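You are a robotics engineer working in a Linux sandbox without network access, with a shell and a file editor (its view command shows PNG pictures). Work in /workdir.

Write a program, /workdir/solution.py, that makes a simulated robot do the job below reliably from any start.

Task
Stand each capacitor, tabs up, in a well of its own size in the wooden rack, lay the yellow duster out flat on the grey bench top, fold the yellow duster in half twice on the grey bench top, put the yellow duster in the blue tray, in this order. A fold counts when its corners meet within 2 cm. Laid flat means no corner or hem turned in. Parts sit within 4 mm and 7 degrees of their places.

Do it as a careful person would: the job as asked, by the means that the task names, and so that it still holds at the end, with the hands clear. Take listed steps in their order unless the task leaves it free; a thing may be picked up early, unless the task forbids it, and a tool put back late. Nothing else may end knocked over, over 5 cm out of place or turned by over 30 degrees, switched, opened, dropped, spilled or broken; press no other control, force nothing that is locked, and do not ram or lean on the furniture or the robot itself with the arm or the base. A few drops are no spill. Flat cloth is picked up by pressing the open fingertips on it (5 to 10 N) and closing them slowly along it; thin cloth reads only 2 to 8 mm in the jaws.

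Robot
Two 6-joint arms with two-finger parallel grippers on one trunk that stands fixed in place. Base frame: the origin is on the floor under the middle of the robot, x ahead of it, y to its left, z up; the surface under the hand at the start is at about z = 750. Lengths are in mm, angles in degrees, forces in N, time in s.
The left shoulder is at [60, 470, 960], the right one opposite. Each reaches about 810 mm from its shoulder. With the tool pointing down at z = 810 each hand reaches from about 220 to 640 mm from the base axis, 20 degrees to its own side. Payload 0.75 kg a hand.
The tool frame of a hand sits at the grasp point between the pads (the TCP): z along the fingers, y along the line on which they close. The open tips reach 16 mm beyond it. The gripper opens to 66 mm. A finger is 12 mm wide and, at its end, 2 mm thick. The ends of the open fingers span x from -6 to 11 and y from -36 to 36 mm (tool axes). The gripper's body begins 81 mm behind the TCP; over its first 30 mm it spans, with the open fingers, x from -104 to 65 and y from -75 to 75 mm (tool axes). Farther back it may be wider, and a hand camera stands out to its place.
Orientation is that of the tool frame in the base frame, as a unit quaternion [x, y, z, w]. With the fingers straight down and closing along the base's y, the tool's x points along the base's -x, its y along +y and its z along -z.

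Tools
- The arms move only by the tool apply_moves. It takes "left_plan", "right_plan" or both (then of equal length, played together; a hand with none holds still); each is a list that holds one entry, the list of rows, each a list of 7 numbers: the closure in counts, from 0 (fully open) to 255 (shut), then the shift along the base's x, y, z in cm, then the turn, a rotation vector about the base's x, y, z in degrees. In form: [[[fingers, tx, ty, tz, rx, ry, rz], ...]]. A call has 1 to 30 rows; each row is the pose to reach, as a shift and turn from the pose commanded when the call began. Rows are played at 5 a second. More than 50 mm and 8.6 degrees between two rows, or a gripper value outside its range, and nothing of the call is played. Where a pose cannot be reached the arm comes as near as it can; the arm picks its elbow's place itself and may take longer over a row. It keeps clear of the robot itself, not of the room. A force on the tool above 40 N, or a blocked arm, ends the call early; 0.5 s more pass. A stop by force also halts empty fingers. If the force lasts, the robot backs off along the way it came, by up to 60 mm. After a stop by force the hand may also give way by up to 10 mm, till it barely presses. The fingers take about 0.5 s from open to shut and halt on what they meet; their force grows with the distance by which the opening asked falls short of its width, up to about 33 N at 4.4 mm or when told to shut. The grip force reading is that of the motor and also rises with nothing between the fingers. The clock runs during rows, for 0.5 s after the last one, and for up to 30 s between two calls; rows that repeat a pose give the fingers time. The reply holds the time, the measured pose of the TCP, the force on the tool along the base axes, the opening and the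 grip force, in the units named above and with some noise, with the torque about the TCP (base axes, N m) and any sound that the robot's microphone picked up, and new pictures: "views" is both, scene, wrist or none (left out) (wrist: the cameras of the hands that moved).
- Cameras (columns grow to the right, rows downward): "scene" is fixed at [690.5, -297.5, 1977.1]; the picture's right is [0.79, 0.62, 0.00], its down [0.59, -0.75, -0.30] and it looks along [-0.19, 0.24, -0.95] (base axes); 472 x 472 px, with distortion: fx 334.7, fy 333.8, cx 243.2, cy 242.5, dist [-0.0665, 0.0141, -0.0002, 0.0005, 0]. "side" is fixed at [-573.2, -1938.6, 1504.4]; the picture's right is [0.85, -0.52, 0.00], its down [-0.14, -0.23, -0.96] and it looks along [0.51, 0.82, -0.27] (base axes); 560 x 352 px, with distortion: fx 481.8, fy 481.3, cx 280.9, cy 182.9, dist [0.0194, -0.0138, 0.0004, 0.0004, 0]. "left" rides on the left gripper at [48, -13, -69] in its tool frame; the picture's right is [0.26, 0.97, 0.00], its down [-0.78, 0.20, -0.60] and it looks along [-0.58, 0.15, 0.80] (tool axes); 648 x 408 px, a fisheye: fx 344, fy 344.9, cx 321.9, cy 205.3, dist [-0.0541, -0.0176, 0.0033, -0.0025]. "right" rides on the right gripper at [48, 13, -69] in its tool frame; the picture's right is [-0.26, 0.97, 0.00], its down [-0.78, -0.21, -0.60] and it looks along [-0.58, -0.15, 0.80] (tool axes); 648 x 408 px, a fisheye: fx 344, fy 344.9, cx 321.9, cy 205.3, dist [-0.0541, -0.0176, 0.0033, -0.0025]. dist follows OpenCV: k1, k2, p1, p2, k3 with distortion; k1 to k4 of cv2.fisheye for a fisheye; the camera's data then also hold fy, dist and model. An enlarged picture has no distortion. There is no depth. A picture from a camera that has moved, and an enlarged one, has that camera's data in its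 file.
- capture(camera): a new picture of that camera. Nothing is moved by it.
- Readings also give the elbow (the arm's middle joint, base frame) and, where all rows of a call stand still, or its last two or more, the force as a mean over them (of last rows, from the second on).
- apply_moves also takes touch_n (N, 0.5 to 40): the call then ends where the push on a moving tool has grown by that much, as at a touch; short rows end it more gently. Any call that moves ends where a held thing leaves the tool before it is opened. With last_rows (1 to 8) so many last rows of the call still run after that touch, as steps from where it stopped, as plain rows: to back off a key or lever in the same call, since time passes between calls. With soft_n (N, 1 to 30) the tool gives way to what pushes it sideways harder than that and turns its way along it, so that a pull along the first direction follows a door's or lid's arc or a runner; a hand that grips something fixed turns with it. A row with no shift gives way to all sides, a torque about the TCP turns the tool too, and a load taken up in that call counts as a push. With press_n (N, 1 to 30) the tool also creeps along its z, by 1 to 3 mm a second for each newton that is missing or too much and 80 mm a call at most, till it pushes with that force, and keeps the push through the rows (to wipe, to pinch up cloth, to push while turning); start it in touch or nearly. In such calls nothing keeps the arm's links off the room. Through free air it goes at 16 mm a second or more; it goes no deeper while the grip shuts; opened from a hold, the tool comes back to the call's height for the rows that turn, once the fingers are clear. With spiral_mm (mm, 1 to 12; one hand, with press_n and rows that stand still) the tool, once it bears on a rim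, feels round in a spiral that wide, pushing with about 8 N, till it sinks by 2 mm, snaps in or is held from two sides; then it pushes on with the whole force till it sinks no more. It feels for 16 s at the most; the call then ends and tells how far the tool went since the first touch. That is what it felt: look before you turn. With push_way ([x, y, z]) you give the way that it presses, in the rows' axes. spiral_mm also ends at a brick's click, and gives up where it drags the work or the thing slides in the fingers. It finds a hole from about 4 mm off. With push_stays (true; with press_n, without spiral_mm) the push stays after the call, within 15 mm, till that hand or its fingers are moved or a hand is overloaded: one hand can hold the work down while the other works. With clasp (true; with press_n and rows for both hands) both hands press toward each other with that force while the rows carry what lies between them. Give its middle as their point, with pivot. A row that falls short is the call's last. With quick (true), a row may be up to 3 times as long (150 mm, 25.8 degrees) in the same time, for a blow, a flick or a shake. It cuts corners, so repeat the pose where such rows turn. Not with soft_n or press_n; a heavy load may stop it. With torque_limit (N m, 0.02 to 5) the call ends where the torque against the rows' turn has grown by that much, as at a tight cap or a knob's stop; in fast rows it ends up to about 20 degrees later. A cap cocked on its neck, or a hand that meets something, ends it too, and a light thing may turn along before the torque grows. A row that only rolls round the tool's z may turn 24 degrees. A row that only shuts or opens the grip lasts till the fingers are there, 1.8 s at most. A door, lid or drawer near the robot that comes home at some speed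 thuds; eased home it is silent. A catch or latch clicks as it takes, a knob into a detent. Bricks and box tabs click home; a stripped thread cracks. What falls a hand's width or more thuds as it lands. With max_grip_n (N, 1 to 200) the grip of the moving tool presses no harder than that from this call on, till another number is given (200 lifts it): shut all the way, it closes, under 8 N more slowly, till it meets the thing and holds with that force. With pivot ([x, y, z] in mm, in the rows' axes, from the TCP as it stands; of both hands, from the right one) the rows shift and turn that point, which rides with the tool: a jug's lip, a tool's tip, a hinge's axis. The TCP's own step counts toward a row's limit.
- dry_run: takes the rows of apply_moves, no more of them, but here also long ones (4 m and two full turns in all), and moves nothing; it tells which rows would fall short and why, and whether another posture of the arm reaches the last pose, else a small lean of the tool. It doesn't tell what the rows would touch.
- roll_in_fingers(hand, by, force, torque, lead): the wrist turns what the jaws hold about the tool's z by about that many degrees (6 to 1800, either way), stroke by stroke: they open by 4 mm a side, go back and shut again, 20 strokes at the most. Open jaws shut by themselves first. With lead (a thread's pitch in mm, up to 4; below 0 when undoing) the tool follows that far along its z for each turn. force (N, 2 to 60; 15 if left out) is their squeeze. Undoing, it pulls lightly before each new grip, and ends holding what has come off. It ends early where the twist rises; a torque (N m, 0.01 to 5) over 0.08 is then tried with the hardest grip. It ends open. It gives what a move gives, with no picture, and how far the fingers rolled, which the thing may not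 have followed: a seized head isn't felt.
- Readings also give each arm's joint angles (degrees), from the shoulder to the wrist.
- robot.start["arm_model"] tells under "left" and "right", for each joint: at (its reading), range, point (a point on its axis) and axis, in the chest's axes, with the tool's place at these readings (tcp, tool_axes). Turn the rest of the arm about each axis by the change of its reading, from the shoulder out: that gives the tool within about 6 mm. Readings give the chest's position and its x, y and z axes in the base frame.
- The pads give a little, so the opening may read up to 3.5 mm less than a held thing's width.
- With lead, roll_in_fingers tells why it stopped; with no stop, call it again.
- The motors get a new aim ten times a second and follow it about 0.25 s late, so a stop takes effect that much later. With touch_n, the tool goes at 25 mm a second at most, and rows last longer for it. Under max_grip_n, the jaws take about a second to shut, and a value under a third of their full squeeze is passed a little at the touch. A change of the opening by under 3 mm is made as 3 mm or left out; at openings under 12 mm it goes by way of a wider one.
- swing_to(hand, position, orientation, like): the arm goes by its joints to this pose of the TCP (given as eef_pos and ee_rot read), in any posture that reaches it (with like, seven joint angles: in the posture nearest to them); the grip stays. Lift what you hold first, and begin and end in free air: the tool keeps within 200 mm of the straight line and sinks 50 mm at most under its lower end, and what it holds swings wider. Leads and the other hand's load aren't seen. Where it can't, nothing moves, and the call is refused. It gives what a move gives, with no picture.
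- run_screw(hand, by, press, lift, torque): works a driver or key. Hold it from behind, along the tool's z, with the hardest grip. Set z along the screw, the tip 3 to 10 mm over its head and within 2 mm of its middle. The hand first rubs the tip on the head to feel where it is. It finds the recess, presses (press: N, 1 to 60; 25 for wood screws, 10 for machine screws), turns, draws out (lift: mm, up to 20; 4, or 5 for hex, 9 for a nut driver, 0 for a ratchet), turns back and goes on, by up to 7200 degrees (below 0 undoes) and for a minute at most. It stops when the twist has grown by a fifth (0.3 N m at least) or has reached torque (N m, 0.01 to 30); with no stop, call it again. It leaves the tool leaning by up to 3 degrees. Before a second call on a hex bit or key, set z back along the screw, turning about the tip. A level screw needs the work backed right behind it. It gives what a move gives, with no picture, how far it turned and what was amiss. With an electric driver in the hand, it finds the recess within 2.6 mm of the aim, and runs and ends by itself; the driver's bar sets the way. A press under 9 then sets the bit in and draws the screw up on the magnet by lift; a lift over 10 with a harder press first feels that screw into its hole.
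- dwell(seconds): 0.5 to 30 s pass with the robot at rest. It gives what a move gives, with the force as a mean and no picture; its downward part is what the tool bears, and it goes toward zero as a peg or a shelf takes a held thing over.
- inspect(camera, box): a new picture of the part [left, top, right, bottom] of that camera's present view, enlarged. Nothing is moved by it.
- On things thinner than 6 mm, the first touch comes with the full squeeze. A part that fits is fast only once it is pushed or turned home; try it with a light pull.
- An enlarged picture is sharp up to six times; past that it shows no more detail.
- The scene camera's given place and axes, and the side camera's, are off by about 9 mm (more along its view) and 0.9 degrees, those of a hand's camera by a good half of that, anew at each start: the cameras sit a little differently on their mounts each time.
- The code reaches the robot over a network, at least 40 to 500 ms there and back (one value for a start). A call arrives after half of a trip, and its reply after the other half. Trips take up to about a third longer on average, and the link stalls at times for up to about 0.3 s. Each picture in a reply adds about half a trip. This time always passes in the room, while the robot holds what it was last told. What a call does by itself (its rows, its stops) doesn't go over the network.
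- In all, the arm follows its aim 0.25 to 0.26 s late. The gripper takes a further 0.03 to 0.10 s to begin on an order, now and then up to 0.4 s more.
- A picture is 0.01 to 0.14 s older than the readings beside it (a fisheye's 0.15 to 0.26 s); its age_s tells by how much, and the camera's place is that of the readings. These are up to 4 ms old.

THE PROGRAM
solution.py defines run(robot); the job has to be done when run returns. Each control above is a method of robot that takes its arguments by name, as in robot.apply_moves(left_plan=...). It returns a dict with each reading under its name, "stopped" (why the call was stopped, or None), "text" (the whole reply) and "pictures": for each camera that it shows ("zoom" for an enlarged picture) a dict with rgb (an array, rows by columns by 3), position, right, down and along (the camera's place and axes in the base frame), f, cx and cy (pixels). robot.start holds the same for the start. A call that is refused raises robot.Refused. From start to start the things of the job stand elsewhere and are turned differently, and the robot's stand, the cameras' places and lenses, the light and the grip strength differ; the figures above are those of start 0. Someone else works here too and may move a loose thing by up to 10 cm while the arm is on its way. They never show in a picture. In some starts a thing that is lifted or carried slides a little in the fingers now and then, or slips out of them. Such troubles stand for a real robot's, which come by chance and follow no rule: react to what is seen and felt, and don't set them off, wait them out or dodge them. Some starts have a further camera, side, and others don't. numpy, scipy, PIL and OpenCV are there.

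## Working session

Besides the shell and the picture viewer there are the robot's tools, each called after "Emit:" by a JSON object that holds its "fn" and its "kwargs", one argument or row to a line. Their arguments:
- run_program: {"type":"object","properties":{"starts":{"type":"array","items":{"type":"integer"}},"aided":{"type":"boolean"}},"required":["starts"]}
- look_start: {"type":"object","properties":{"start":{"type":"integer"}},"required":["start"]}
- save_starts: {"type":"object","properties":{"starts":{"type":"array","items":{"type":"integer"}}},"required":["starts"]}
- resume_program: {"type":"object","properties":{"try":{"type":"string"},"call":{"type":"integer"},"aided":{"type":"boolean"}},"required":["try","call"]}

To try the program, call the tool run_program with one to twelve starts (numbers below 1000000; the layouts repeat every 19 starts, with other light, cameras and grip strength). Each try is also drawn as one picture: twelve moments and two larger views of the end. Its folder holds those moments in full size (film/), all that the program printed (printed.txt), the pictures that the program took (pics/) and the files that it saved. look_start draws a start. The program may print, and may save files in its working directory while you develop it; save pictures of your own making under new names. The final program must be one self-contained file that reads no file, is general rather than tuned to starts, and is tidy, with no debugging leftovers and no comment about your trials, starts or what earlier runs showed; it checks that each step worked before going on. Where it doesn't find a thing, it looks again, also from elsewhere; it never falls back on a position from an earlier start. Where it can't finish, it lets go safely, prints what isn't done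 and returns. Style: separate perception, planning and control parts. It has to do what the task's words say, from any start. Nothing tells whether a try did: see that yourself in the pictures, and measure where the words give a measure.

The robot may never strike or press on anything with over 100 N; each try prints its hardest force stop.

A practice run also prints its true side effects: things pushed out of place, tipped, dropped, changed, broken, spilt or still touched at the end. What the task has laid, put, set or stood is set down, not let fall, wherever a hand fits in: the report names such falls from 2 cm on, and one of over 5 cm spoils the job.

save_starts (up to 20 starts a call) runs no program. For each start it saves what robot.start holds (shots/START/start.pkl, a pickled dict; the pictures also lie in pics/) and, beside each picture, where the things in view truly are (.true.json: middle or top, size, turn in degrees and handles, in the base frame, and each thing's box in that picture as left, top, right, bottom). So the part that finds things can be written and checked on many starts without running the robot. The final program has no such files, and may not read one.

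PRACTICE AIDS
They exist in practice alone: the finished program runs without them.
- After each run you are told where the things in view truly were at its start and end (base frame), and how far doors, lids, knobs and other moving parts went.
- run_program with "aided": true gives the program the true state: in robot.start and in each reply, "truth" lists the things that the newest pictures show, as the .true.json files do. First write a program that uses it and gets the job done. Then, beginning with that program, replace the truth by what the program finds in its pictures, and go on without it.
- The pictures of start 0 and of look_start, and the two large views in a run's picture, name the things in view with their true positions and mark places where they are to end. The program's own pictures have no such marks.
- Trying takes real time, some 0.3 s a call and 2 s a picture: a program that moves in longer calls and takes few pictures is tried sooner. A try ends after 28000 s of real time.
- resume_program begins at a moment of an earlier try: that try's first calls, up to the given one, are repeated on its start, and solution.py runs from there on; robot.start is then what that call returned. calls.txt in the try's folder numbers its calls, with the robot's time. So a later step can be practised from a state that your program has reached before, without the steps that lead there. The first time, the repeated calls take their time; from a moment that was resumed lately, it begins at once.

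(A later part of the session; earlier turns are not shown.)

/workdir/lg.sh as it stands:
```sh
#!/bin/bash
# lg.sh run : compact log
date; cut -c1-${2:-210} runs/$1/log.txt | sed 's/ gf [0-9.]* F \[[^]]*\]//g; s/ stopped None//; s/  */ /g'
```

Emit:
{"fn": "run_program", "kwargs": {
  "starts": [0,2,4,6,7,8,9,11,12,13,15,17],
  "aided": true
}}

```text
start 0: the program ran to its end; ended at 1264 s after 579 calls; force stops 0; side effects: none; picture: runs/118_start0/film.png
truly, at the start (base frame, mm): wooden capacitor rack middle [533.0, 343.0, 764.0], turned -85.0 degrees; blue capacitor middle [297.0, 382.0, 782.0], turned -116.0 degrees; blue capacitor middle [471.0, 536.0, 782.0], turned -70.0 degrees; white capacitor middle [423.0, 314.0, 785.0], turned -107.0 degrees; white capacitor middle [318.0, 495.0, 785.0], turned -59.0 degrees; silver capacitor middle [326.0, 596.0, 789.0], turned -101.0 degrees; silver capacitor middle [404.0, 402.0, 789.0], turned -102.0 degrees; black capacitor middle [403.0, 473.0, 793.0], turned -70.0 degrees; black capacitor middle [328.0, 293.0, 793.0], turned -62.0 degrees; yellow duster middle [431.0, 66.0, 768.0], its own corners [[517.0, 90.0, 751.0], [569.0, 37.0, 763.0], [298.0, 75.0, 752.0], [399.0, 164.0, 751.0]], 26% lying open; grey bench top top [600.0, 115.0, 750.0], turned 90.0 degrees; duster tray top [450.0, -250.0, 754.0], turned -90.0 degrees; blue tray middle [450.0, -250.0, 765.0], turned -90.0 degrees
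truly, at the end (base frame, mm): wooden capacitor rack middle [533.0, 343.0, 764.0], turned -85.0 degrees; blue capacitor middle [505.0, 429.0, 790.0], turned -105.0 degrees; blue capacitor middle [562.0, 434.0, 790.0], turned -73.0 degrees; white capacitor middle [566.0, 379.0, 793.0], turned -97.0 degrees; white capacitor middle [509.0, 375.0, 793.0], turned -69.0 degrees; silver capacitor middle [514.0, 318.0, 797.0], turned -2.0 degrees; silver capacitor middle [572.0, 322.0, 797.0], turned -102.0 degrees; black capacitor middle [577.0, 260.0, 801.0], turned -80.0 degrees; black capacitor middle [519.0, 256.0, 801.0], turned -52.0 degrees; yellow duster middle [442.0, -249.0, 758.0], its own corners [[343.0, -188.0, 755.0], [350.0, -179.0, 761.0], [348.0, -179.0, 759.0], [349.0, -180.0, 757.0]], 27% lying open; grey bench top top [600.0, 115.0, 750.0], turned 90.0 degrees; duster tray top [450.0, -250.0, 754.0], turned -90.0 degrees; blue tray middle [450.0, -250.0, 765.0], turned -90.0 degrees; wire brush middle [380.0, -750.0, 770.0], turned 160.0 degrees; steel motor plate middle [120.0, -750.0, 753.0], turned 90.0 degrees

start 2: the program ran to its end; ended at 1287 s after 582 calls; force stops 0; side effects: none; picture: runs/118_start2/film.png
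truly, at the start (base frame, mm): wooden capacitor rack middle [529.0, 416.0, 764.0], turned -71.0 degrees; blue capacitor middle [303.0, 346.0, 782.0], turned -97.0 degrees; blue capacitor middle [398.0, 595.0, 782.0], turned -109.0 degrees; white capacitor middle [394.0, 196.0, 785.0], turned -81.0 degrees; white capacitor middle [272.0, 499.0, 785.0], turned -79.0 degrees; silver capacitor middle [282.0, 592.0, 789.0], turned -65.0 degrees; silver capacitor middle [290.0, 295.0, 789.0], turned -98.0 degrees; black capacitor middle [383.0, 474.0, 793.0], turned -109.0 degrees; black capacitor middle [378.0, 267.0, 793.0], turned -96.0 degrees; yellow duster middle [381.0, 66.0, 768.0], its own corners [[467.0, 90.0, 751.0], [519.0, 37.0, 763.0], [248.0, 75.0, 752.0], [349.0, 164.0, 751.0]], 26% lying open; grey bench top top [550.0, 115.0, 750.0], turned 90.0 degrees; duster tray top [400.0, -250.0, 754.0], turned -90.0 degrees; blue tray middle [400.0, -250.0, 765.0], turned -90.0 degrees
truly, at the end (base frame, mm): wooden capacitor rack middle [529.0, 415.0, 764.0], turned -71.0 degrees; blue capacitor middle [534.0, 510.0, 790.0], turned -148.0 degrees; blue capacitor middle [479.0, 491.0, 790.0], turned -9.0 degrees; white capacitor middle [552.0, 460.0, 793.0], turned -61.0 degrees; white capacitor middle [497.0, 440.0, 793.0], turned -79.0 degrees; silver capacitor middle [516.0, 385.0, 797.0], turned 45.0 degrees; silver capacitor middle [571.0, 404.0, 797.0], turned -108.0 degrees; black capacitor middle [591.0, 346.0, 801.0], turned -119.0 degrees; black capacitor middle [537.0, 327.0, 801.0], turned -86.0 degrees; yellow duster middle [397.0, 32.0, 752.0], its own corners [[310.0, -128.0, 751.0], [300.0, 168.0, 753.0], [313.0, 193.0, 754.0], [298.0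, -103.0, 751.0]], 53% lying open; grey bench top top [550.0, 115.0, 750.0], turned 90.0 degrees; duster tray top [400.0, -250.0, 754.0], turned -90.0 degrees; blue tray middle [400.0, -250.0, 765.0], turned -90.0 degrees; wire brush middle [330.0, -750.0, 770.0], turned 160.0 degrees

start 4: the program ran to its end; ended at 472 s after 262 calls; force stops 0; side effects: duster on the floor; picture: runs/118_start4/film.png
truly, at the start (base frame, mm): wooden capacitor rack middle [592.0, 443.0, 764.0], turned -109.0 degrees; blue capacitor middle [464.0, 357.0, 782.0], turned -85.0 degrees; blue capacitor middle [425.0, 556.0, 782.0], turned -105.0 degrees; white capacitor middle [538.0, 246.0, 785.0], turned -58.0 degrees; white capacitor middle [292.0, 479.0, 785.0], turned -106.0 degrees; silver capacitor middle [343.0, 559.0, 789.0], turned -96.0 degrees; silver capacitor middle [393.0, 395.0, 789.0], turned -127.0 degrees; black capacitor middle [407.0, 467.0, 793.0], turned -75.0 degrees; black capacitor middle [298.0, 262.0, 793.0], turned -104.0 degrees; yellow duster middle [431.0, 66.0, 768.0], its own corners [[517.0, 90.0, 751.0], [569.0, 37.0, 763.0], [298.0, 75.0, 752.0], [399.0, 164.0, 751.0]], 26% lying open; grey bench top top [600.0, 115.0, 750.0], turned 90.0 degrees; duster tray top [450.0, -250.0, 754.0], turned -90.0 degrees; blue tray middle [450.0, -250.0, 765.0], turned -90.0 degrees
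truly, at the end (base frame, mm): wooden capacitor rack middle [593.0, 443.0, 764.0], turned -110.0 degrees; blue capacitor middle [658.0, 514.0, 790.0], turned -76.0 degrees; blue capacitor middle [603.0, 534.0, 790.0], turned -135.0 degrees; white capacitor middle [639.0, 463.0, 793.0], turned -48.0 degrees; white capacitor middle [584.0, 483.0, 793.0], turned -116.0 degrees; silver capacitor middle [565.0, 429.0, 797.0], turned -56.0 degrees; silver capacitor middle [619.0, 409.0, 797.0], turned -137.0 degrees; black capacitor middle [597.0, 350.0, 801.0], turned -86.0 degrees; black capacitor middle [543.0, 370.0, 801.0], turned -94.0 degrees; yellow duster middle [240.0, 73.0, 25.0], its own corners [[291.0, -65.0, 14.0], [243.0, -122.0, 3.0], [260.0, 122.0, 21.0], [198.0, 254.0, 1.0]], 40% lying open; grey bench top top [600.0, 115.0, 750.0], turned 90.0 degrees; duster tray top [450.0, -250.0, 754.0], turned -90.0 degrees; blue tray middle [450.0, -250.0, 765.0], turned -90.0 degrees; wire brush middle [380.0, -750.0, 770.0], turned 160.0 degrees; steel motor plate middle [120.0, -750.0, 753.0], turned 90.0 degrees

start 6: the program ran to its end; ended at 648 s after 316 calls; force stops 0; side effects: duster on the floor; picture: runs/118_start6/film.png
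truly, at the start (base frame, mm): wooden capacitor rack middle [562.0, 388.0, 764.0], turned -101.0 degrees; blue capacitor middle [438.0, 437.0, 782.0], turned -95.0 degrees; blue capacitor middle [460.0, 569.0, 782.0], turned -116.0 degrees; white capacitor middle [363.0, 331.0, 785.0], turned -93.0 degrees; white capacitor middle [312.0, 474.0, 785.0], turned -76.0 degrees; silver capacitor middle [298.0, 559.0, 789.0], turned -96.0 degrees; silver capacitor middle [374.0, 389.0, 789.0], turned -106.0 degrees; black capacitor middle [385.0, 476.0, 793.0], turned -88.0 degrees; black capacitor middle [350.0, 267.0, 793.0], turned -90.0 degrees; yellow duster middle [431.0, 66.0, 768.0], its own corners [[517.0, 90.0, 751.0], [569.0, 37.0, 763.0], [298.0, 75.0, 752.0], [399.0, 164.0, 751.0]], 26% lying open; grey bench top top [600.0, 115.0, 750.0], turned 90.0 degrees; duster tray top [450.0, -250.0, 754.0], turned -90.0 degrees; blue tray middle [450.0, -250.0, 765.0], turned -90.0 degrees
truly, at the end (base frame, mm): wooden capacitor rack middle [563.0, 388.0, 764.0], turned -101.0 degrees; blue capacitor middle [616.0, 468.0, 790.0], turned -95.0 degrees; blue capacitor middle [559.0, 479.0, 790.0], turned -26.0 degrees; white capacitor middle [606.0, 414.0, 793.0], turned -93.0 degrees; white capacitor middle [549.0, 425.0, 793.0], turned -75.0 degrees; silver capacitor middle [537.0, 369.0, 797.0], turned -56.0 degrees; silver capacitor middle [594.0, 357.0, 797.0], turned -107.0 degrees; black capacitor middle [582.0, 296.0, 801.0], turned -98.0 degrees; black capacitor middle [525.0, 308.0, 801.0], turned -80.0 degrees; yellow duster middle [257.0, 76.0, 24.0], its own corners [[381.0, 56.0, 1.0], [278.0, -152.0, 6.0], [325.0, 183.0, 1.0], [239.0, 270.0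, 1.0]], 36% lying open; grey bench top top [600.0, 115.0, 750.0], turned 90.0 degrees; duster tray top [450.0, -250.0, 754.0], turned -90.0 degrees; blue tray middle [450.0, -250.0, 765.0], turned -90.0 degrees; wire brush middle [380.0, -750.0, 770.0], turned 160.0 degrees; steel motor plate middle [120.0, -750.0, 753.0], turned 90.0 degrees

start 7: the program ran to its end; ended at 1737 s after 934 calls; force stops 0; side effects: duster on the floor; picture: runs/118_start7/film.png
truly, at the start (base frame, mm): wooden capacitor rack middle [582.0, 376.0, 764.0], turned -111.0 degrees; blue capacitor middle [306.0, 401.0, 782.0], turned -99.0 degrees; blue capacitor middle [294.0, 497.0, 782.0], turned -117.0 degrees; white capacitor middle [402.0, 238.0, 785.0], turned -59.0 degrees; white capacitor middle [445.0, 418.0, 785.0], turned -103.0 degrees; silver capacitor middle [353.0, 526.0, 789.0], turned -109.0 degrees; silver capacitor middle [323.0, 346.0, 789.0], turned -93.0 degrees; black capacitor middle [516.0, 554.0, 793.0], turned -112.0 degrees; black capacitor middle [335.0, 220.0, 793.0], turned -116.0 degrees; yellow duster middle [431.0, 66.0, 768.0], its own corners [[517.0, 90.0, 751.0], [569.0, 37.0, 763.0], [298.0, 75.0, 752.0], [399.0, 164.0, 751.0]], 26% lying open; grey bench top top [600.0, 115.0, 750.0], turned 90.0 degrees; duster tray top [450.0, -250.0, 754.0], turned -90.0 degrees; blue tray middle [450.0, -250.0, 765.0], turned -90.0 degrees
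truly, at the end (base frame, mm): wooden capacitor rack middle [584.0, 375.0, 764.0], turned -111.0 degrees; blue capacitor middle [649.0, 444.0, 790.0], turned -90.0 degrees; blue capacitor middle [595.0, 465.0, 790.0], turned -125.0 degrees; white capacitor middle [576.0, 415.0, 793.0], turned -41.0 degrees; white capacitor middle [631.0, 394.0, 793.0], turned -104.0 degrees; silver capacitor middle [555.0, 361.0, 797.0], turned -129.0 degrees; silver capacitor middle [610.0, 340.0, 797.0], turned -102.0 degrees; black capacitor middle [587.0, 282.0, 801.0], turned -152.0 degrees; black capacitor middle [533.0, 303.0, 801.0], turned -112.0 degrees; yellow duster middle [251.0, 100.0, 29.0], its own corners [[402.0, 202.0, 1.0], [247.0, 301.0, 17.0], [268.0, 108.0, 1.0], [238.0, -63.0, 51.0]], 41% lying open; grey bench top top [600.0, 115.0, 750.0], turned 90.0 degrees; duster tray top [450.0, -250.0, 754.0], turned -90.0 degrees; blue tray middle [450.0, -250.0, 765.0], turned -90.0 degrees; wire brush middle [380.0, -750.0, 770.0], turned 160.0 degrees; steel motor plate middle [120.0, -750.0, 753.0], turned 90.0 degrees

start 8: the program ran to its end; ended at 2065 s after 1083 calls; force stops 0; side effects: none; picture: runs/118_start8/film.png
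truly, at the start (base frame, mm): wooden capacitor rack middle [565.0, 334.0, 764.0], turned -87.0 degrees; blue capacitor middle [370.0, 325.0, 782.0], turned -102.0 degrees; blue capacitor middle [276.0, 503.0, 782.0], turned -90.0 degrees; white capacitor middle [415.0, 191.0, 785.0], turned -70.0 degrees; white capacitor middle [397.0, 487.0, 785.0], turned -71.0 degrees; silver capacitor middle [403.0, 584.0, 789.0], turned -82.0 degrees; silver capacitor middle [281.0, 274.0, 789.0], turned -54.0 degrees; black capacitor middle [466.0, 519.0, 793.0], turned -85.0 degrees; black capacitor middle [349.0, 210.0, 793.0], turned -56.0 degrees; yellow duster middle [381.0, 66.0, 768.0], its own corners [[467.0, 90.0, 751.0], [519.0, 37.0, 763.0], [248.0, 75.0, 752.0], [349.0, 164.0, 751.0]], 26% lying open; grey bench top top [550.0, 115.0, 750.0], turned 90.0 degrees; duster tray top [400.0, -250.0, 754.0], turned -90.0 degrees; blue tray middle [400.0, -250.0, 765.0], turned -90.0 degrees
truly, at the end (base frame, mm): wooden capacitor rack middle [566.0, 333.0, 764.0], turned -87.0 degrees; blue capacitor middle [598.0, 423.0, 790.0], turned -92.0 degrees; blue capacitor middle [539.0, 420.0, 790.0], turned -91.0 degrees; white capacitor middle [600.0, 369.0, 793.0], turned -59.0 degrees; white capacitor middle [543.0, 366.0, 793.0], turned -81.0 degrees; silver capacitor middle [546.0, 308.0, 797.0], turned -82.0 degrees; silver capacitor middle [604.0, 312.0, 797.0], turned -34.0 degrees; black capacitor middle [608.0, 250.0, 801.0], turned -95.0 degrees; black capacitor middle [549.0, 246.0, 801.0], turned -46.0 degrees; yellow duster middle [402.0, 39.0, 753.0], its own corners [[326.0, 192.0, 751.0], [309.0, -98.0, 753.0], [296.0, -109.0, 757.0], [307.0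, 185.0, 751.0]], 52% lying open; grey bench top top [550.0, 115.0, 750.0], turned 90.0 degrees; duster tray top [400.0, -250.0, 754.0], turned -90.0 degrees; blue tray middle [400.0, -250.0, 765.0], turned -90.0 degrees; wire brush middle [330.0, -750.0, 770.0], turned 160.0 degrees

start 9: the program ran to its end; ended at 1188 s after 608 calls; force stops 0; side effects: none; picture: runs/118_start9/film.png
truly, at the start (base frame, mm): wooden capacitor rack middle [608.0, 343.0, 764.0], turned -65.0 degrees; blue capacitor middle [380.0, 504.0, 782.0], turned -91.0 degrees; blue capacitor middle [510.0, 601.0, 782.0], turned -123.0 degrees; white capacitor middle [409.0, 277.0, 785.0], turned -59.0 degrees; white capacitor middle [295.0, 475.0, 785.0], turned -70.0 degrees; silver capacitor middle [388.0, 450.0, 789.0], turned -79.0 degrees; silver capacitor middle [344.0, 348.0, 789.0], turned -87.0 degrees; black capacitor middle [474.0, 540.0, 793.0], turned -70.0 degrees; black capacitor middle [325.0, 279.0, 793.0], turned -55.0 degrees; yellow duster middle [431.0, 66.0, 768.0], its own corners [[517.0, 90.0, 751.0], [569.0, 37.0, 763.0], [298.0, 75.0, 752.0], [399.0, 164.0, 751.0]], 26% lying open; grey bench top top [600.0, 115.0, 750.0], turned 90.0 degrees; duster tray top [450.0, -250.0, 754.0], turned -90.0 degrees; blue tray middle [450.0, -250.0, 765.0], turned -90.0 degrees
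truly, at the end (base frame, mm): wooden capacitor rack middle [608.0, 343.0, 764.0], turned -65.0 degrees; blue capacitor middle [603.0, 438.0, 790.0], turned -81.0 degrees; blue capacitor middle [550.0, 413.0, 790.0], turned -34.0 degrees; white capacitor middle [626.0, 389.0, 793.0], turned -47.0 degrees; white capacitor middle [574.0, 365.0, 793.0], turned -94.0 degrees; silver capacitor middle [650.0, 337.0, 797.0], turned -96.0 degrees; silver capacitor middle [598.0, 312.0, 797.0], turned -87.0 degrees; black capacitor middle [678.0, 281.0, 801.0], turned -80.0 degrees; black capacitor middle [624.0, 257.0, 801.0], turned -55.0 degrees; yellow duster middle [446.0, -237.0, 757.0], its own corners [[356.0, -163.0, 758.0], [354.0, -161.0, 756.0], [350.0, -170.0, 756.0], [353.0, -170.0, 761.0]], 28% lying open; grey bench top top [600.0, 115.0, 750.0], turned 90.0 degrees; duster tray top [450.0, -250.0, 754.0], turned -90.0 degrees; blue tray middle [450.0, -250.0, 765.0], turned -90.0 degrees; wire brush middle [380.0, -750.0, 770.0], turned 160.0 degrees; steel motor plate middle [120.0, -750.0, 753.0], turned 90.0 degrees

start 11: the program ran to its end; ended at 1500 s after 750 calls; force stops 0; side effects: none; picture: runs/118_start11/film.png
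truly, at the start (base frame, mm): wooden capacitor rack middle [512.0, 438.0, 764.0], turned -109.0 degrees; blue capacitor middle [361.0, 271.0, 782.0], turned -94.0 degrees; blue capacitor middle [267.0, 436.0, 782.0], turned -102.0 degrees; white capacitor middle [403.0, 197.0, 785.0], turned -95.0 degrees; white capacitor middle [352.0, 365.0, 785.0], turned -89.0 degrees; silver capacitor middle [277.0, 544.0, 789.0], turned -77.0 degrees; silver capacitor middle [297.0, 347.0, 789.0], turned -95.0 degrees; black capacitor middle [370.0, 455.0, 793.0], turned -102.0 degrees; black capacitor middle [315.0, 209.0, 793.0], turned -92.0 degrees; yellow duster middle [381.0, 66.0, 768.0], its own corners [[467.0, 90.0, 751.0], [519.0, 37.0, 763.0], [248.0, 75.0, 752.0], [349.0, 164.0, 751.0]], 26% lying open; grey bench top top [550.0, 115.0, 750.0], turned 90.0 degrees; duster tray top [400.0, -250.0, 754.0], turned -90.0 degrees; blue tray middle [400.0, -250.0, 765.0], turned -90.0 degrees
truly, at the end (base frame, mm): wooden capacitor rack middle [513.0, 438.0, 764.0], turned -109.0 degrees; blue capacitor middle [575.0, 510.0, 790.0], turned -84.0 degrees; blue capacitor middle [521.0, 528.0, 790.0], turned -103.0 degrees; white capacitor middle [503.0, 477.0, 793.0], turned -85.0 degrees; white capacitor middle [558.0, 459.0, 793.0], turned -80.0 degrees; silver capacitor middle [485.0, 423.0, 797.0], turned -87.0 degrees; silver capacitor middle [540.0, 404.0, 797.0], turned -95.0 degrees; black capacitor middle [520.0, 345.0, 801.0], turned -113.0 degrees; black capacitor middle [465.0, 364.0, 801.0], turned -83.0 degrees; yellow duster middle [280.0, 50.0, 754.0], its own corners [[201.0, -193.0, 751.0], [391.0, -26.0, 751.0], [280.0, 228.0, 775.0], [434.0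, 123.0, 751.0]], 56% lying open; grey bench top top [550.0, 115.0, 750.0], turned 90.0 degrees; duster tray top [400.0, -250.0, 754.0], turned -90.0 degrees; blue tray middle [400.0, -250.0, 765.0], turned -90.0 degrees; leaflet middle [763.0, 325.0, 883.0], turned -89.0 degrees

start 12: the program ran to its end; ended at 1139 s after 569 calls; force stops 0; side effects: none; picture: runs/118_start12/film.png
truly, at the start (base frame, mm): wooden capacitor rack middle [529.0, 356.0, 764.0], turned -83.0 degrees; blue capacitor middle [412.0, 289.0, 782.0], turned -74.0 degrees; blue capacitor middle [514.0, 599.0, 782.0], turned -84.0 degrees; white capacitor middle [423.0, 190.0, 785.0], turned -120.0 degrees; white capacitor middle [311.0, 485.0, 785.0], turned -92.0 degrees; silver capacitor middle [454.0, 554.0, 789.0], turned -80.0 degrees; silver capacitor middle [379.0, 416.0, 789.0], turned -67.0 degrees; black capacitor middle [515.0, 536.0, 793.0], turned -84.0 degrees; black capacitor middle [325.0, 222.0, 793.0], turned -107.0 degrees; yellow duster middle [431.0, 66.0, 768.0], its own corners [[517.0, 90.0, 751.0], [569.0, 37.0, 763.0], [298.0, 75.0, 752.0], [399.0, 164.0, 751.0]], 26% lying open; grey bench top top [600.0, 115.0, 750.0], turned 90.0 degrees; duster tray top [450.0, -250.0, 754.0], turned -90.0 degrees; blue tray middle [450.0, -250.0, 765.0], turned -90.0 degrees
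truly, at the end (base frame, mm): wooden capacitor rack middle [531.0, 357.0, 764.0], turned -84.0 degrees; blue capacitor middle [557.0, 449.0, 790.0], turned -64.0 degrees; blue capacitor middle [514.0, 599.0, 782.0], turned -84.0 degrees; white capacitor middle [563.0, 395.0, 793.0], turned -100.0 degrees; white capacitor middle [505.0, 388.0, 793.0], turned -122.0 degrees; silver capacitor middle [530.0, 307.0, 795.0], turned -152.0 degrees; silver capacitor middle [569.0, 337.0, 797.0], turned -77.0 degrees; black capacitor middle [577.0, 276.0, 801.0], turned -94.0 degrees; black capacitor middle [335.0, 401.0, 793.0], turned -91.0 degrees; yellow duster middle [431.0, 66.0, 768.0], its own corners [[517.0, 90.0, 751.0], [569.0, 37.0, 763.0], [298.0, 75.0, 752.0], [399.0, 164.0, 751.0]], 26% lying open; grey bench top top [600.0, 115.0, 750.0], turned 90.0 degrees; duster tray top [450.0, -250.0, 754.0], turned -90.0 degrees; blue tray middle [450.0, -250.0, 765.0], turned -90.0 degrees; wire brush middle [380.0, -750.0, 770.0], turned 160.0 degrees; steel motor plate middle [120.0, -750.0, 753.0], turned 90.0 degrees

start 13: the program ran to its end; ended at 930 s after 536 calls; force stops 0; side effects: duster on the floor; picture: runs/118_start13/film.png
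truly, at the start (base frame, mm): wooden capacitor rack middle [621.0, 366.0, 764.0], turned -72.0 degrees; blue capacitor middle [427.0, 353.0, 782.0], turned -123.0 degrees; blue capacitor middle [353.0, 551.0, 782.0], turned -109.0 degrees; white capacitor middle [352.0, 221.0, 785.0], turned -55.0 degrees; white capacitor middle [349.0, 462.0, 785.0], turned -62.0 degrees; silver capacitor middle [417.0, 456.0, 789.0], turned -81.0 degrees; silver capacitor middle [478.0, 445.0, 789.0], turned -80.0 degrees; black capacitor middle [476.0, 505.0, 793.0], turned -93.0 degrees; black capacitor middle [310.0, 282.0, 793.0], turned -96.0 degrees; yellow duster middle [431.0, 66.0, 768.0], its own corners [[517.0, 90.0, 751.0], [569.0, 37.0, 763.0], [298.0, 75.0, 752.0], [399.0, 164.0, 751.0]], 26% lying open; grey bench top top [600.0, 115.0, 750.0], turned 90.0 degrees; duster tray top [450.0, -250.0, 754.0], turned -90.0 degrees; blue tray middle [450.0, -250.0, 765.0], turned -90.0 degrees
truly, at the end (base frame, mm): wooden capacitor rack middle [622.0, 366.0, 764.0], turned -73.0 degrees; blue capacitor middle [631.0, 461.0, 790.0], turned -113.0 degrees; blue capacitor middle [576.0, 443.0, 790.0], turned -139.0 degrees; white capacitor middle [592.0, 392.0, 793.0], turned -26.0 degrees; white capacitor middle [647.0, 409.0, 793.0], turned -52.0 degrees; silver capacitor middle [609.0, 336.0, 797.0], turned -91.0 degrees; silver capacitor middle [664.0, 354.0, 797.0], turned -94.0 degrees; black capacitor middle [683.0, 295.0, 801.0], turned -73.0 degrees; black capacitor middle [627.0, 277.0, 801.0], turned -96.0 degrees; yellow duster middle [267.0, -90.0, 23.0], its own corners [[174.0, -118.0, 65.0], [277.0, -281.0, 13.0], [369.0, 10.0, 25.0], [180.0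, 73.0, 54.0]], 32% lying open; grey bench top top [600.0, 115.0, 750.0], turned 90.0 degrees; duster tray top [450.0, -250.0, 754.0], turned -90.0 degrees; blue tray middle [450.0, -250.0, 765.0], turned -90.0 degrees; wire brush middle [380.0, -750.0, 770.0], turned 160.0 degrees; steel motor plate middle [120.0, -750.0, 753.0], turned 90.0 degrees

start 15: the program ran to its end; ended at 758 s after 424 calls; force stops 0; side effects: none; picture: runs/118_start15/film.png
truly, at the start (base frame, mm): wooden capacitor rack middle [529.0, 408.0, 764.0], turned -92.0 degrees; blue capacitor middle [318.0, 341.0, 782.0], turned -113.0 degrees; blue capacitor middle [539.0, 603.0, 782.0], turned -85.0 degrees; white capacitor middle [414.0, 258.0, 785.0], turned -59.0 degrees; white capacitor middle [310.0, 454.0, 785.0], turned -103.0 degrees; silver capacitor middle [391.0, 600.0, 789.0], turned -82.0 degrees; silver capacitor middle [387.0, 397.0, 789.0], turned -82.0 degrees; black capacitor middle [381.0, 466.0, 793.0], turned -100.0 degrees; black capacitor middle [354.0, 288.0, 793.0], turned -90.0 degrees; yellow duster middle [431.0, 66.0, 768.0], its own corners [[517.0, 90.0, 751.0], [569.0, 37.0, 763.0], [298.0, 75.0, 752.0], [399.0, 164.0, 751.0]], 26% lying open; grey bench top top [600.0, 115.0, 750.0], turned 90.0 degrees; duster tray top [450.0, -250.0, 754.0], turned -90.0 degrees; blue tray middle [450.0, -250.0, 765.0], turned -90.0 degrees; leaflet middle [731.0, 383.0, 883.0], turned -86.0 degrees
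truly, at the end (base frame, mm): wooden capacitor rack middle [529.0, 408.0, 764.0], turned -92.0 degrees; blue capacitor middle [569.0, 494.0, 790.0], turned -63.0 degrees; blue capacitor middle [539.0, 603.0, 782.0], turned -85.0 degrees; white capacitor middle [568.0, 440.0, 793.0], turned -39.0 degrees; white capacitor middle [509.0, 443.0, 793.0], turned -103.0 degrees; silver capacitor middle [507.0, 384.0, 797.0], turned 38.0 degrees; silver capacitor middle [565.0, 383.0, 797.0], turned -72.0 degrees; black capacitor middle [563.0, 321.0, 801.0], turned -111.0 degrees; black capacitor middle [504.0, 323.0, 801.0], turned -80.0 degrees; yellow duster middle [431.0, 66.0, 768.0], its own corners [[517.0, 90.0, 751.0], [569.0, 37.0, 763.0], [298.0, 75.0, 752.0], [399.0, 164.0, 751.0]], 26% lying open; grey bench top top [600.0, 115.0, 750.0], turned 90.0 degrees; duster tray top [450.0, -250.0, 754.0], turned -90.0 degrees; blue tray middle [450.0, -250.0, 765.0], turned -90.0 degrees; wire brush middle [380.0, -750.0, 770.0], turned 160.0 degrees; steel motor plate middle [120.0, -750.0, 753.0], turned 90.0 degrees

start 17: the program ran to its end; ended at 1222 s after 602 calls; force stops 0; side effects: none; picture: runs/118_start17/film.png
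truly, at the start (base frame, mm): wooden capacitor rack middle [556.0, 330.0, 764.0], turned -70.0 degrees; blue capacitor middle [293.0, 407.0, 782.0], turned -58.0 degrees; blue capacitor middle [470.0, 566.0, 782.0], turned -95.0 degrees; white capacitor middle [385.0, 200.0, 785.0], turned -102.0 degrees; white capacitor middle [395.0, 424.0, 785.0], turned -127.0 degrees; silver capacitor middle [303.0, 542.0, 789.0], turned -97.0 degrees; silver capacitor middle [414.0, 344.0, 789.0], turned -85.0 degrees; black capacitor middle [414.0, 518.0, 793.0], turned -60.0 degrees; black capacitor middle [321.0, 260.0, 793.0], turned -62.0 degrees; yellow duster middle [381.0, 66.0, 768.0], its own corners [[467.0, 90.0, 751.0], [519.0, 37.0, 763.0], [248.0, 75.0, 752.0], [349.0, 164.0, 751.0]], 26% lying open; grey bench top top [550.0, 115.0, 750.0], turned 90.0 degrees; duster tray top [400.0, -250.0, 754.0], turned -90.0 degrees; blue tray middle [400.0, -250.0, 765.0], turned -90.0 degrees; leaflet middle [778.0, 401.0, 883.0], turned -90.0 degrees
truly, at the end (base frame, mm): wooden capacitor rack middle [556.0, 330.0, 764.0], turned -70.0 degrees; blue capacitor middle [560.0, 424.0, 790.0], turned -38.0 degrees; blue capacitor middle [506.0, 405.0, 790.0], turned -45.0 degrees; white capacitor middle [523.0, 355.0, 793.0], turned -91.0 degrees; white capacitor middle [579.0, 374.0, 793.0], turned -117.0 degrees; silver capacitor middle [543.0, 300.0, 797.0], turned -137.0 degrees; silver capacitor middle [598.0, 320.0, 797.0], turned -85.0 degrees; black capacitor middle [619.0, 261.0, 801.0], turned -80.0 degrees; black capacitor middle [564.0, 242.0, 801.0], turned -52.0 degrees; yellow duster middle [396.0, -250.0, 758.0], its own corners [[304.0, -178.0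, 758.0], [309.0, -178.0, 758.0], [300.0, -184.0, 755.0], [305.0, -181.0, 761.0]], 27% lying open; grey bench top top [550.0, 115.0, 750.0], turned 90.0 degrees; duster tray top [400.0, -250.0, 754.0], turned -90.0 degrees; blue tray middle [400.0, -250.0, 765.0], turned -90.0 degrees; wire brush middle [330.0, -750.0, 770.0], turned 160.0 degrees
```

```bash
cd /workdir; for s in 0 2 4 6 7 8 9 11 12 13 15 17; do echo "=== $s"; grep -nE "^ *(Taking|Laying|GAVE|DONE|Gripping|Stopping|Setting|The |Looking)" runs/118_start$s/log.txt | cut -c1-170; done
```

```text
=== 0
148:Laying the duster out anew: its outline is not as it should be.
251:DONE
=== 2
59:Taking the duster up anew: stopped in row 4 (left hand): the held thing left the tool; the commanded pose is now the measured one.
67:Taking the duster up anew: the duster is not in the fingers.
88:Taking the duster up anew: the duster is not in the fingers.
95:Taking the duster up anew: stopped in row 3 (right hand): the held thing left the tool; the commanded pose is now the measured one.
160:Taking the duster up anew: the duster does not open out.
227:Laying the duster out anew: its outline is not as it should be.
228:GAVE UP 
=== 4
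65:Taking the duster up anew: the duster is not where it was.
69:Taking the duster up anew: the duster is not in sight.
73:Taking the duster up anew: the duster is not in sight.
77:Taking the duster up anew: the duster is not in sight.
81:Taking the duster up anew: the duster is not in sight.
85:Taking the duster up anew: the duster is not in sight.
86:GAVE UP 
=== 6
54:Taking the duster up anew: stopped in row 4 (left hand): the held thing left the tool; the commanded pose is now the measured one.
83:Taking the duster up anew: the duster is not where it was.
101:Taking the duster up anew: the duster is not where it was.
105:Taking the duster up anew: the duster is not in sight.
109:Taking the duster up anew: the duster is not in sight.
113:Taking the duster up anew: the duster is not in sight.
114:GAVE UP 
=== 7
267:Laying the duster out anew: its outline is not as it should be.
322:Taking the duster up anew: the duster is not in the fingers.
358:Taking the duster up anew: the duster is not where it was.
362:Taking the duster up anew: the duster is not in sight.
366:Taking the duster up anew: the duster is not in sight.
370:Taking the duster up anew: the duster is not in sight.
371:GAVE UP 
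=== 8
136:Laying the duster out anew: its outline is not as it should be.
156:Taking the duster up anew: the duster is not in the fingers.
182:Taking the duster up anew: the duster is not where it was.
286:Taking the duster up anew: no third corner of the duster lies open.
317:Taking the duster up anew: the duster is not where it was.
435:Laying the duster out anew: its outline is not as it should be.
436:GAVE UP 
=== 9
113:Taking the duster up anew: the duster is not in the fingers.
127:Taking the duster up anew: the duster is not in the fingers.
230:DONE
=== 11
55:Taking the duster up anew: stopped in row 4 (left hand): the held thing left the tool; the commanded pose is now the measured one.
63:Taking the duster up anew: the duster is not in the fingers.
172:Taking the duster up anew: the duster is not where it was.
246:Taking the duster up anew: the duster does not open out.
271:Taking the duster up anew: the duster is not where it was.
289:Taking the duster up anew: the duster is not where it was.
290:GAVE UP 
=== 12
34:Looking again: stopped in row 4 (left hand): the held thing left the tool; the commanded pose is now the measured one.
120:GAVE UP not all capacitors are in their wells
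=== 13
34:Looking again: the silver capacitor does not go into its well.
151:Taking the duster up anew: the duster is not where it was.
155:Taking the duster up anew: the duster is not in sight.
159:Taking the duster up anew: the duster is not in sight.
163:Taking the duster up anew: the duster is not in sight.
167:Taking the duster up anew: the duster is not in sight.
171:Taking the duster up anew: the duster is not in sight.
172:GAVE UP 
=== 15
109:GAVE UP not all capacitors are in their wells
=== 17
136:Taking the duster up anew: the duster is not in the fingers.
249:DONE
```

```bash
cd /workdir && ./lg.sh 118_start4 230 | tail -32; echo; ./lg.sh 118_start6 230 | tail -42
```

```text
 lowest_grip call 237 t 428.5 (17, [439, 25, 961], 82)
 take_lowest_corner call 240 t 435.9 L[397, 39, 1379] 1.8 R[442, 45, 957] 1.5
 hold_level call 241 t 440.4 L[472, 245, 1059] 1.8 R[471, -148, 1062] 1.5
 look_at_duster call 246 t 445.4 area 41.1 frame [188, 367] [435, 134]/0.95/1 [399, -62]/0.59/2 [289, -125]/0.50/1 truth [[384, -71, 751], [265, -186, 848], [436, 135, 751], [298, 229, 788]] spread 421
 apex_touch call 246 t 445.4 right [401, 139] yaw 60 lean 41
 release call 248 t 450.6 
 drift None cost 0.274
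 aim call 251 t 457.3 (False, ['right [401, 139] yaw 60 lean 41'])
Taking the duster up anew: the duster is not where it was.
 put_down call 251 t 457.3 L[262, 500, 1024] 29.8 R[386, 120, 801] 43.5
 follow_furniture call 253 t 462.7 ([452, -252], [596, 441])
 look_at_duster TROUBLE the duster is not in sight call 253 t 462.7
Taking the duster up anew: the duster is not in sight.
 put_down call 253 t 462.7 L[257, 501, 1026] 29.8 R[279, -439, 999] 43.5
 follow_furniture call 255 t 464.7 ([452, -252], [596, 441])
 look_at_duster TROUBLE the duster is not in sight call 255 t 464.7
Taking the duster up anew: the duster is not in sight.
 put_down call 255 t 464.7 L[257, 500, 1023] 29.8 R[279, -439, 1006] 43.5
 follow_furniture call 257 t 466.7 ([452, -252], [596, 441])
 look_at_duster TROUBLE the duster is not in sight call 257 t 466.7
Taking the duster up anew: the duster is not in sight.
 put_down call 257 t 466.7 L[258, 500, 1024] 29.8 R[279, -440, 1005] 43.5
 follow_furniture call 259 t 468.9 ([452, -252], [596, 441])
 look_at_duster TROUBLE the duster is not in sight call 259 t 468.9
Taking the duster up anew: the duster is not in sight.
 put_down call 259 t 468.9 L[258, 500, 1023] 29.8 R[278, -440, 1005] 43.5
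 follow_furniture call 261 t 470.9 ([452, -252], [596, 441])
 look_at_duster TROUBLE the duster is not in sight call 261 t 470.9
Taking the duster up anew: the duster is not in sight.
GAVE UP 
 # END x [293, 245, 263, 201] y [-67, -124, 120, 252] z [14, 3, 21, 1] spread 379 29.8 43.5 top 
STATE end call 262 t 470.9 real 520

 lowest_grip call 262 t 522.6 (37, [377, 17, 944], 123)
 take_lowest_corner call 265 t 529.4 L[389, 41, 1383] 2.6 R[366, 36, 937] 1.7
 hold_level call 266 t 535.3 L[473, 254, 1062] 2.6 R[471, -161, 1058] 1.5
 look_at_duster call 271 t 540.6 area 48.4 frame [239, 339] [472, -49]/0.95/2 truth [[282, 224, 762], [234, -3, 732], [270, -216, 850], [473, -49, 751]] spread 449
 apex_touch call 271 t 540.6 left [440, -61] yaw -49 lean 23
 release call 273 t 546.7 
 drift None cost 0.024
 aim call 276 t 554.6 (False, ['left [440, -61] yaw -49 lean 23'])
Taking the duster up anew: the duster is not where it was.
 put_down call 276 t 554.6 L[428, -51, 805] 44.5 R[277, -439, 1001] 30.4
 follow_furniture call 278 t 560.4 ([448, -254], [567, 384])
 look_at_duster call 279 t 560.4 area 42.9 frame [278, 288] [453, -26]/0.94/2 truth [[270, 227, 653], [240, -53, 587], [272, -231, 751], [453, -26, 751]] spread 468
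 lies_flat call 279 t 560.4 False
 far_corner_touches call 279 t 560.4 None
 first_touch call 279 t 560.4 left [418, -41] yaw -41 lean 14
 pinch_up call 286 t 584.3 L[421, -45, 770] 2.6 R[276, -441, 1005] 30.4
 hang_up call 289 t 598.1 L[394, 42, 1385] 2.6 R[347, -109, 963] 66.0
 lowest_tip call 295 t 605.5 [446, -5, 935] truth [447, -6, 933]
 lowest_grip call 295 t 605.5 (28, [444, 1, 954], 79)
 take_lowest_corner call 298 t 613.9 L[394, 41, 1385] 2.6 R[449, 23, 950] 1.7
 hold_level call 299 t 618.5 L[474, 252, 1060] 2.6 R[473, -154, 1059] 1.7
 look_at_duster call 304 t 623.5 area 45.0 frame [223, 325] [456, -38]/0.96/0 [297, -152]/0.60/0 [397, 123]/0.34/3 truth [[458, -38, 753], [268, -190, 853], [397, 122, 754], [295, 226, 759]] spread 427
 apex_touch call 304 t 623.5 left [422, -47] yaw -53 lean 20
 release call 306 t 629.6 
 drift None cost 0.313
 aim call 309 t 636.7 (False, ['left [422, -47] yaw -53 lean 20'])
Taking the duster up anew: the duster is not where it was.
 put_down call 309 t 636.7 L[419, -39, 811] 44.5 R[277, -440, 1003] 29.8
 follow_furniture call 311 t 642.4 ([448, -254], [567, 384])
 look_at_duster TROUBLE the duster is not in sight call 311 t 642.4
Taking the duster up anew: the duster is not in sight.
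 put_down call 311 t 642.4 L[258, 503, 1027] 44.5 R[275, -441, 1005] 29.8
 follow_furniture call 313 t 644.7 ([448, -254], [567, 384])
 look_at_duster TROUBLE the duster is not in sight call 313 t 644.7
Taking the duster up anew: the duster is not in sight.
 put_down call 313 t 644.7 L[258, 500, 1025] 44.5 R[277, -440, 1003] 29.8
 follow_furniture call 315 t 647.0 ([448, -254], [567, 384])
 look_at_duster TROUBLE the duster is not in sight call 315 t 647.0
Taking the duster up anew: the duster is not in sight.
GAVE UP 
 # END x [382, 277, 327, 242] y [54, -153, 181, 269] z [1, 6, 1, 1] spread 424 44.5 29.8 top 
STATE end call 316 t 647.0 real 925
```

```bash
cd /workdir && ./lg.sh 118_start4 250 | sed -n 36,66p; echo ======6; ./lg.sh 118_start6 250 | sed -n 44,76p
```

```text
 next_transfer call 167 t 293.8 ('white', 3.0, 0.0, 0.0)
 sight_standing call 169 t 297.2 white [ 294.5 476.5 750. ] -> [ 294.3 475.93 749.94]
 carry_capacitor call 175 t 308.1 white slide [ 0. 0. 0.] (np.True_, True) rack [ 596.6 440.76] -110.4 op 27.8
 stand_in_well call 183 t 323.7 
 next_transfer call 183 t 323.7 ('black', 7.0, 0.0, -20.0)
 sight_standing call 185 t 327.6 black [ 302. 260.5 750. ] -> [ 300.72 259.06 749.6 ]
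 carry_capacitor call 191 t 338.6 black slide [ 0. 0. 0.] (np.True_, True) rack [ 596.3 440.64] -110.3 op 38.7
 stand_in_well call 199 t 353.5 
 next_transfer call 199 t 353.5 None
 next_shift call 199 t 353.5 None
 follow_furniture call 214 t 377.7 ([452, -252], [596, 441])
 list_capacitors call 218 t 377.7 [('black', 600, 347, 6), ('white', 587, 480, 3), ('white', 641, 460, 2), ('black', 545, 367, 7), ('blue', 660, 510, 0), ('blue', 606, 531, 1), ('silver', 621, 405, 4), ('silver', 567, 425, 5)]
 scout call 218 t 377.7 
STATE racked call 218 t 377.7 real 318
 put_down call 218 t 377.7 L[259, 501, 1024] 65.7 R[277, -440, 1006] 66.0
 follow_furniture call 220 t 387.0 ([452, -252], [596, 441])
 look_at_duster call 221 t 387.0 area 29.4 frame [280, 166] [402, 161]/0.34/1 truth [[520, 88, 751], [571, 35, 763], [301, 73, 752], [402, 162, 751]] spread 274
 lies_flat call 221 t 387.0 False
 first_touch call 221 t 387.0 left [391, 125] yaw 8 lean 5
 pinch_up call 228 t 408.2 L[393, 125, 763] 1.8 R[277, -440, 1004] 66.0
 hang_up call 231 t 421.7 L[397, 39, 1379] 1.8 R[349, -111, 950] 66.0
 lowest_tip call 237 t 428.5 [439, 25, 942] truth [439, 26, 938]
 lowest_grip call 237 t 428.5 (17, [439, 25, 961], 82)
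 take_lowest_corner call 240 t 435.9 L[397, 39, 1379] 1.8 R[442, 45, 957] 1.5
 hold_level call 241 t 440.4 L[472, 245, 1059] 1.8 R[471, -148, 1062] 1.5
 look_at_duster call 246 t 445.4 area 41.1 frame [188, 367] [435, 134]/0.95/1 [399, -62]/0.59/2 [289, -125]/0.50/1 truth [[384, -71, 751], [265, -186, 848], [436, 135, 751], [298, 229, 788]] spread 421
 apex_touch call 246 t 445.4 right [401, 139] yaw 60 lean 41
 release call 248 t 450.6 
 drift None cost 0.274
 aim call 251 t 457.3 (False, ['right [401, 139] yaw 60 lean 41'])
Taking the duster up anew: the duster is not where it was.
======6
 next_shift call 185 t 351.2 None
 follow_furniture call 199 t 376.4 ([448, -254], [567, 384])
 list_capacitors call 203 t 376.4 [('black', 584, 292, 6), ('white', 609, 410, 2), ('white', 552, 422, 3), ('black', 527, 304, 7), ('blue', 620, 462, 0), ('blue', 563, 474, 1), ('silver', 597, 353, 4), ('silver', 540, 365, 5)]
 scout call 203 t 376.4 
STATE racked call 203 t 376.4 real 302
 put_down call 203 t 376.4 L[257, 500, 1022] 65.6 R[280, -439, 1006] 66.0
 follow_furniture call 205 t 386.7 ([448, -254], [567, 384])
 look_at_duster call 206 t 386.7 area 29.8 frame [281, 169] [401, 161]/0.36/1 truth [[518, 86, 751], [570, 33, 763], [299, 74, 752], [401, 161, 751]] spread 274
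 lies_flat call 206 t 386.7 False
 first_touch call 206 t 386.7 left [389, 125] yaw 7 lean 5
 pinch_up TROUBLE stopped in row 4 (left hand): the held thing left the tool; the commanded pose is now the measured one call 213 t 409.2
Taking the duster up anew: stopped in row 4 (left hand): the held thing left the tool; the commanded pose is now the measured one.
 put_down call 213 t 409.2 L[391, 123, 766] 0.0 R[280, -440, 1006] 66.0
 follow_furniture call 216 t 414.6 ([448, -254], [567, 384])
 look_at_duster call 217 t 414.6 area 31.8 frame [270, 189] [390, 183]/0.39/2 truth [[518, 86, 751], [570, 33, 763], [299, 74, 751], [390, 183, 751]] spread 274
 lies_flat call 217 t 414.6 False
 far_corner_touches call 217 t 414.6 None
 first_touch call 217 t 414.6 left [383, 146] yaw 14 lean 5
 pinch_up call 224 t 436.7 L[385, 143, 767] 2.6 R[280, -441, 1006] 66.0
 hang_up call 227 t 450.7 L[390, 36, 1383] 2.4 R[344, -117, 956] 66.0
 lowest_tip call 233 t 458.4 [398, 21, 954] truth [398, 22, 953]
 lowest_grip call 233 t 458.4 (28, [399, 19, 973], 66)
 take_lowest_corner call 236 t 466.2 L[390, 36, 1384] 2.4 R[405, 39, 968] 1.4
 hold_level call 237 t 470.8 L[474, 239, 1060] 2.4 R[474, -146, 1060] 1.4
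 look_at_duster call 242 t 476.1 area 52.7 frame [249, 433] [478, -37]/0.95/1 [433, 90]/0.16/1 truth [[480, -38, 751], [268, -186, 853], [435, 89, 755], [291, 199, 760]] spread 397
 apex_touch call 242 t 476.1 left [444, -45] yaw -54 lean 20
 release call 244 t 482.0 
 drift [ 0. 1. 0.] cost 0.003
 aim call 247 t 488.9 (True, ['left [444, -44] yaw -54 lean 20'])
 pinch_up call 253 t 501.3 L[445, -53, 774] 2.6 R[279, -440, 1006] 30.4
 hang_up call 256 t 514.9 L[389, 40, 1383] 2.6 R[340, -113, 957] 66.0
 lowest_tip call 262 t 522.6 [387, 25, 925] truth [389, 27, 924]
 lowest_grip call 262 t 522.6 (37, [377, 17, 944], 123)
```

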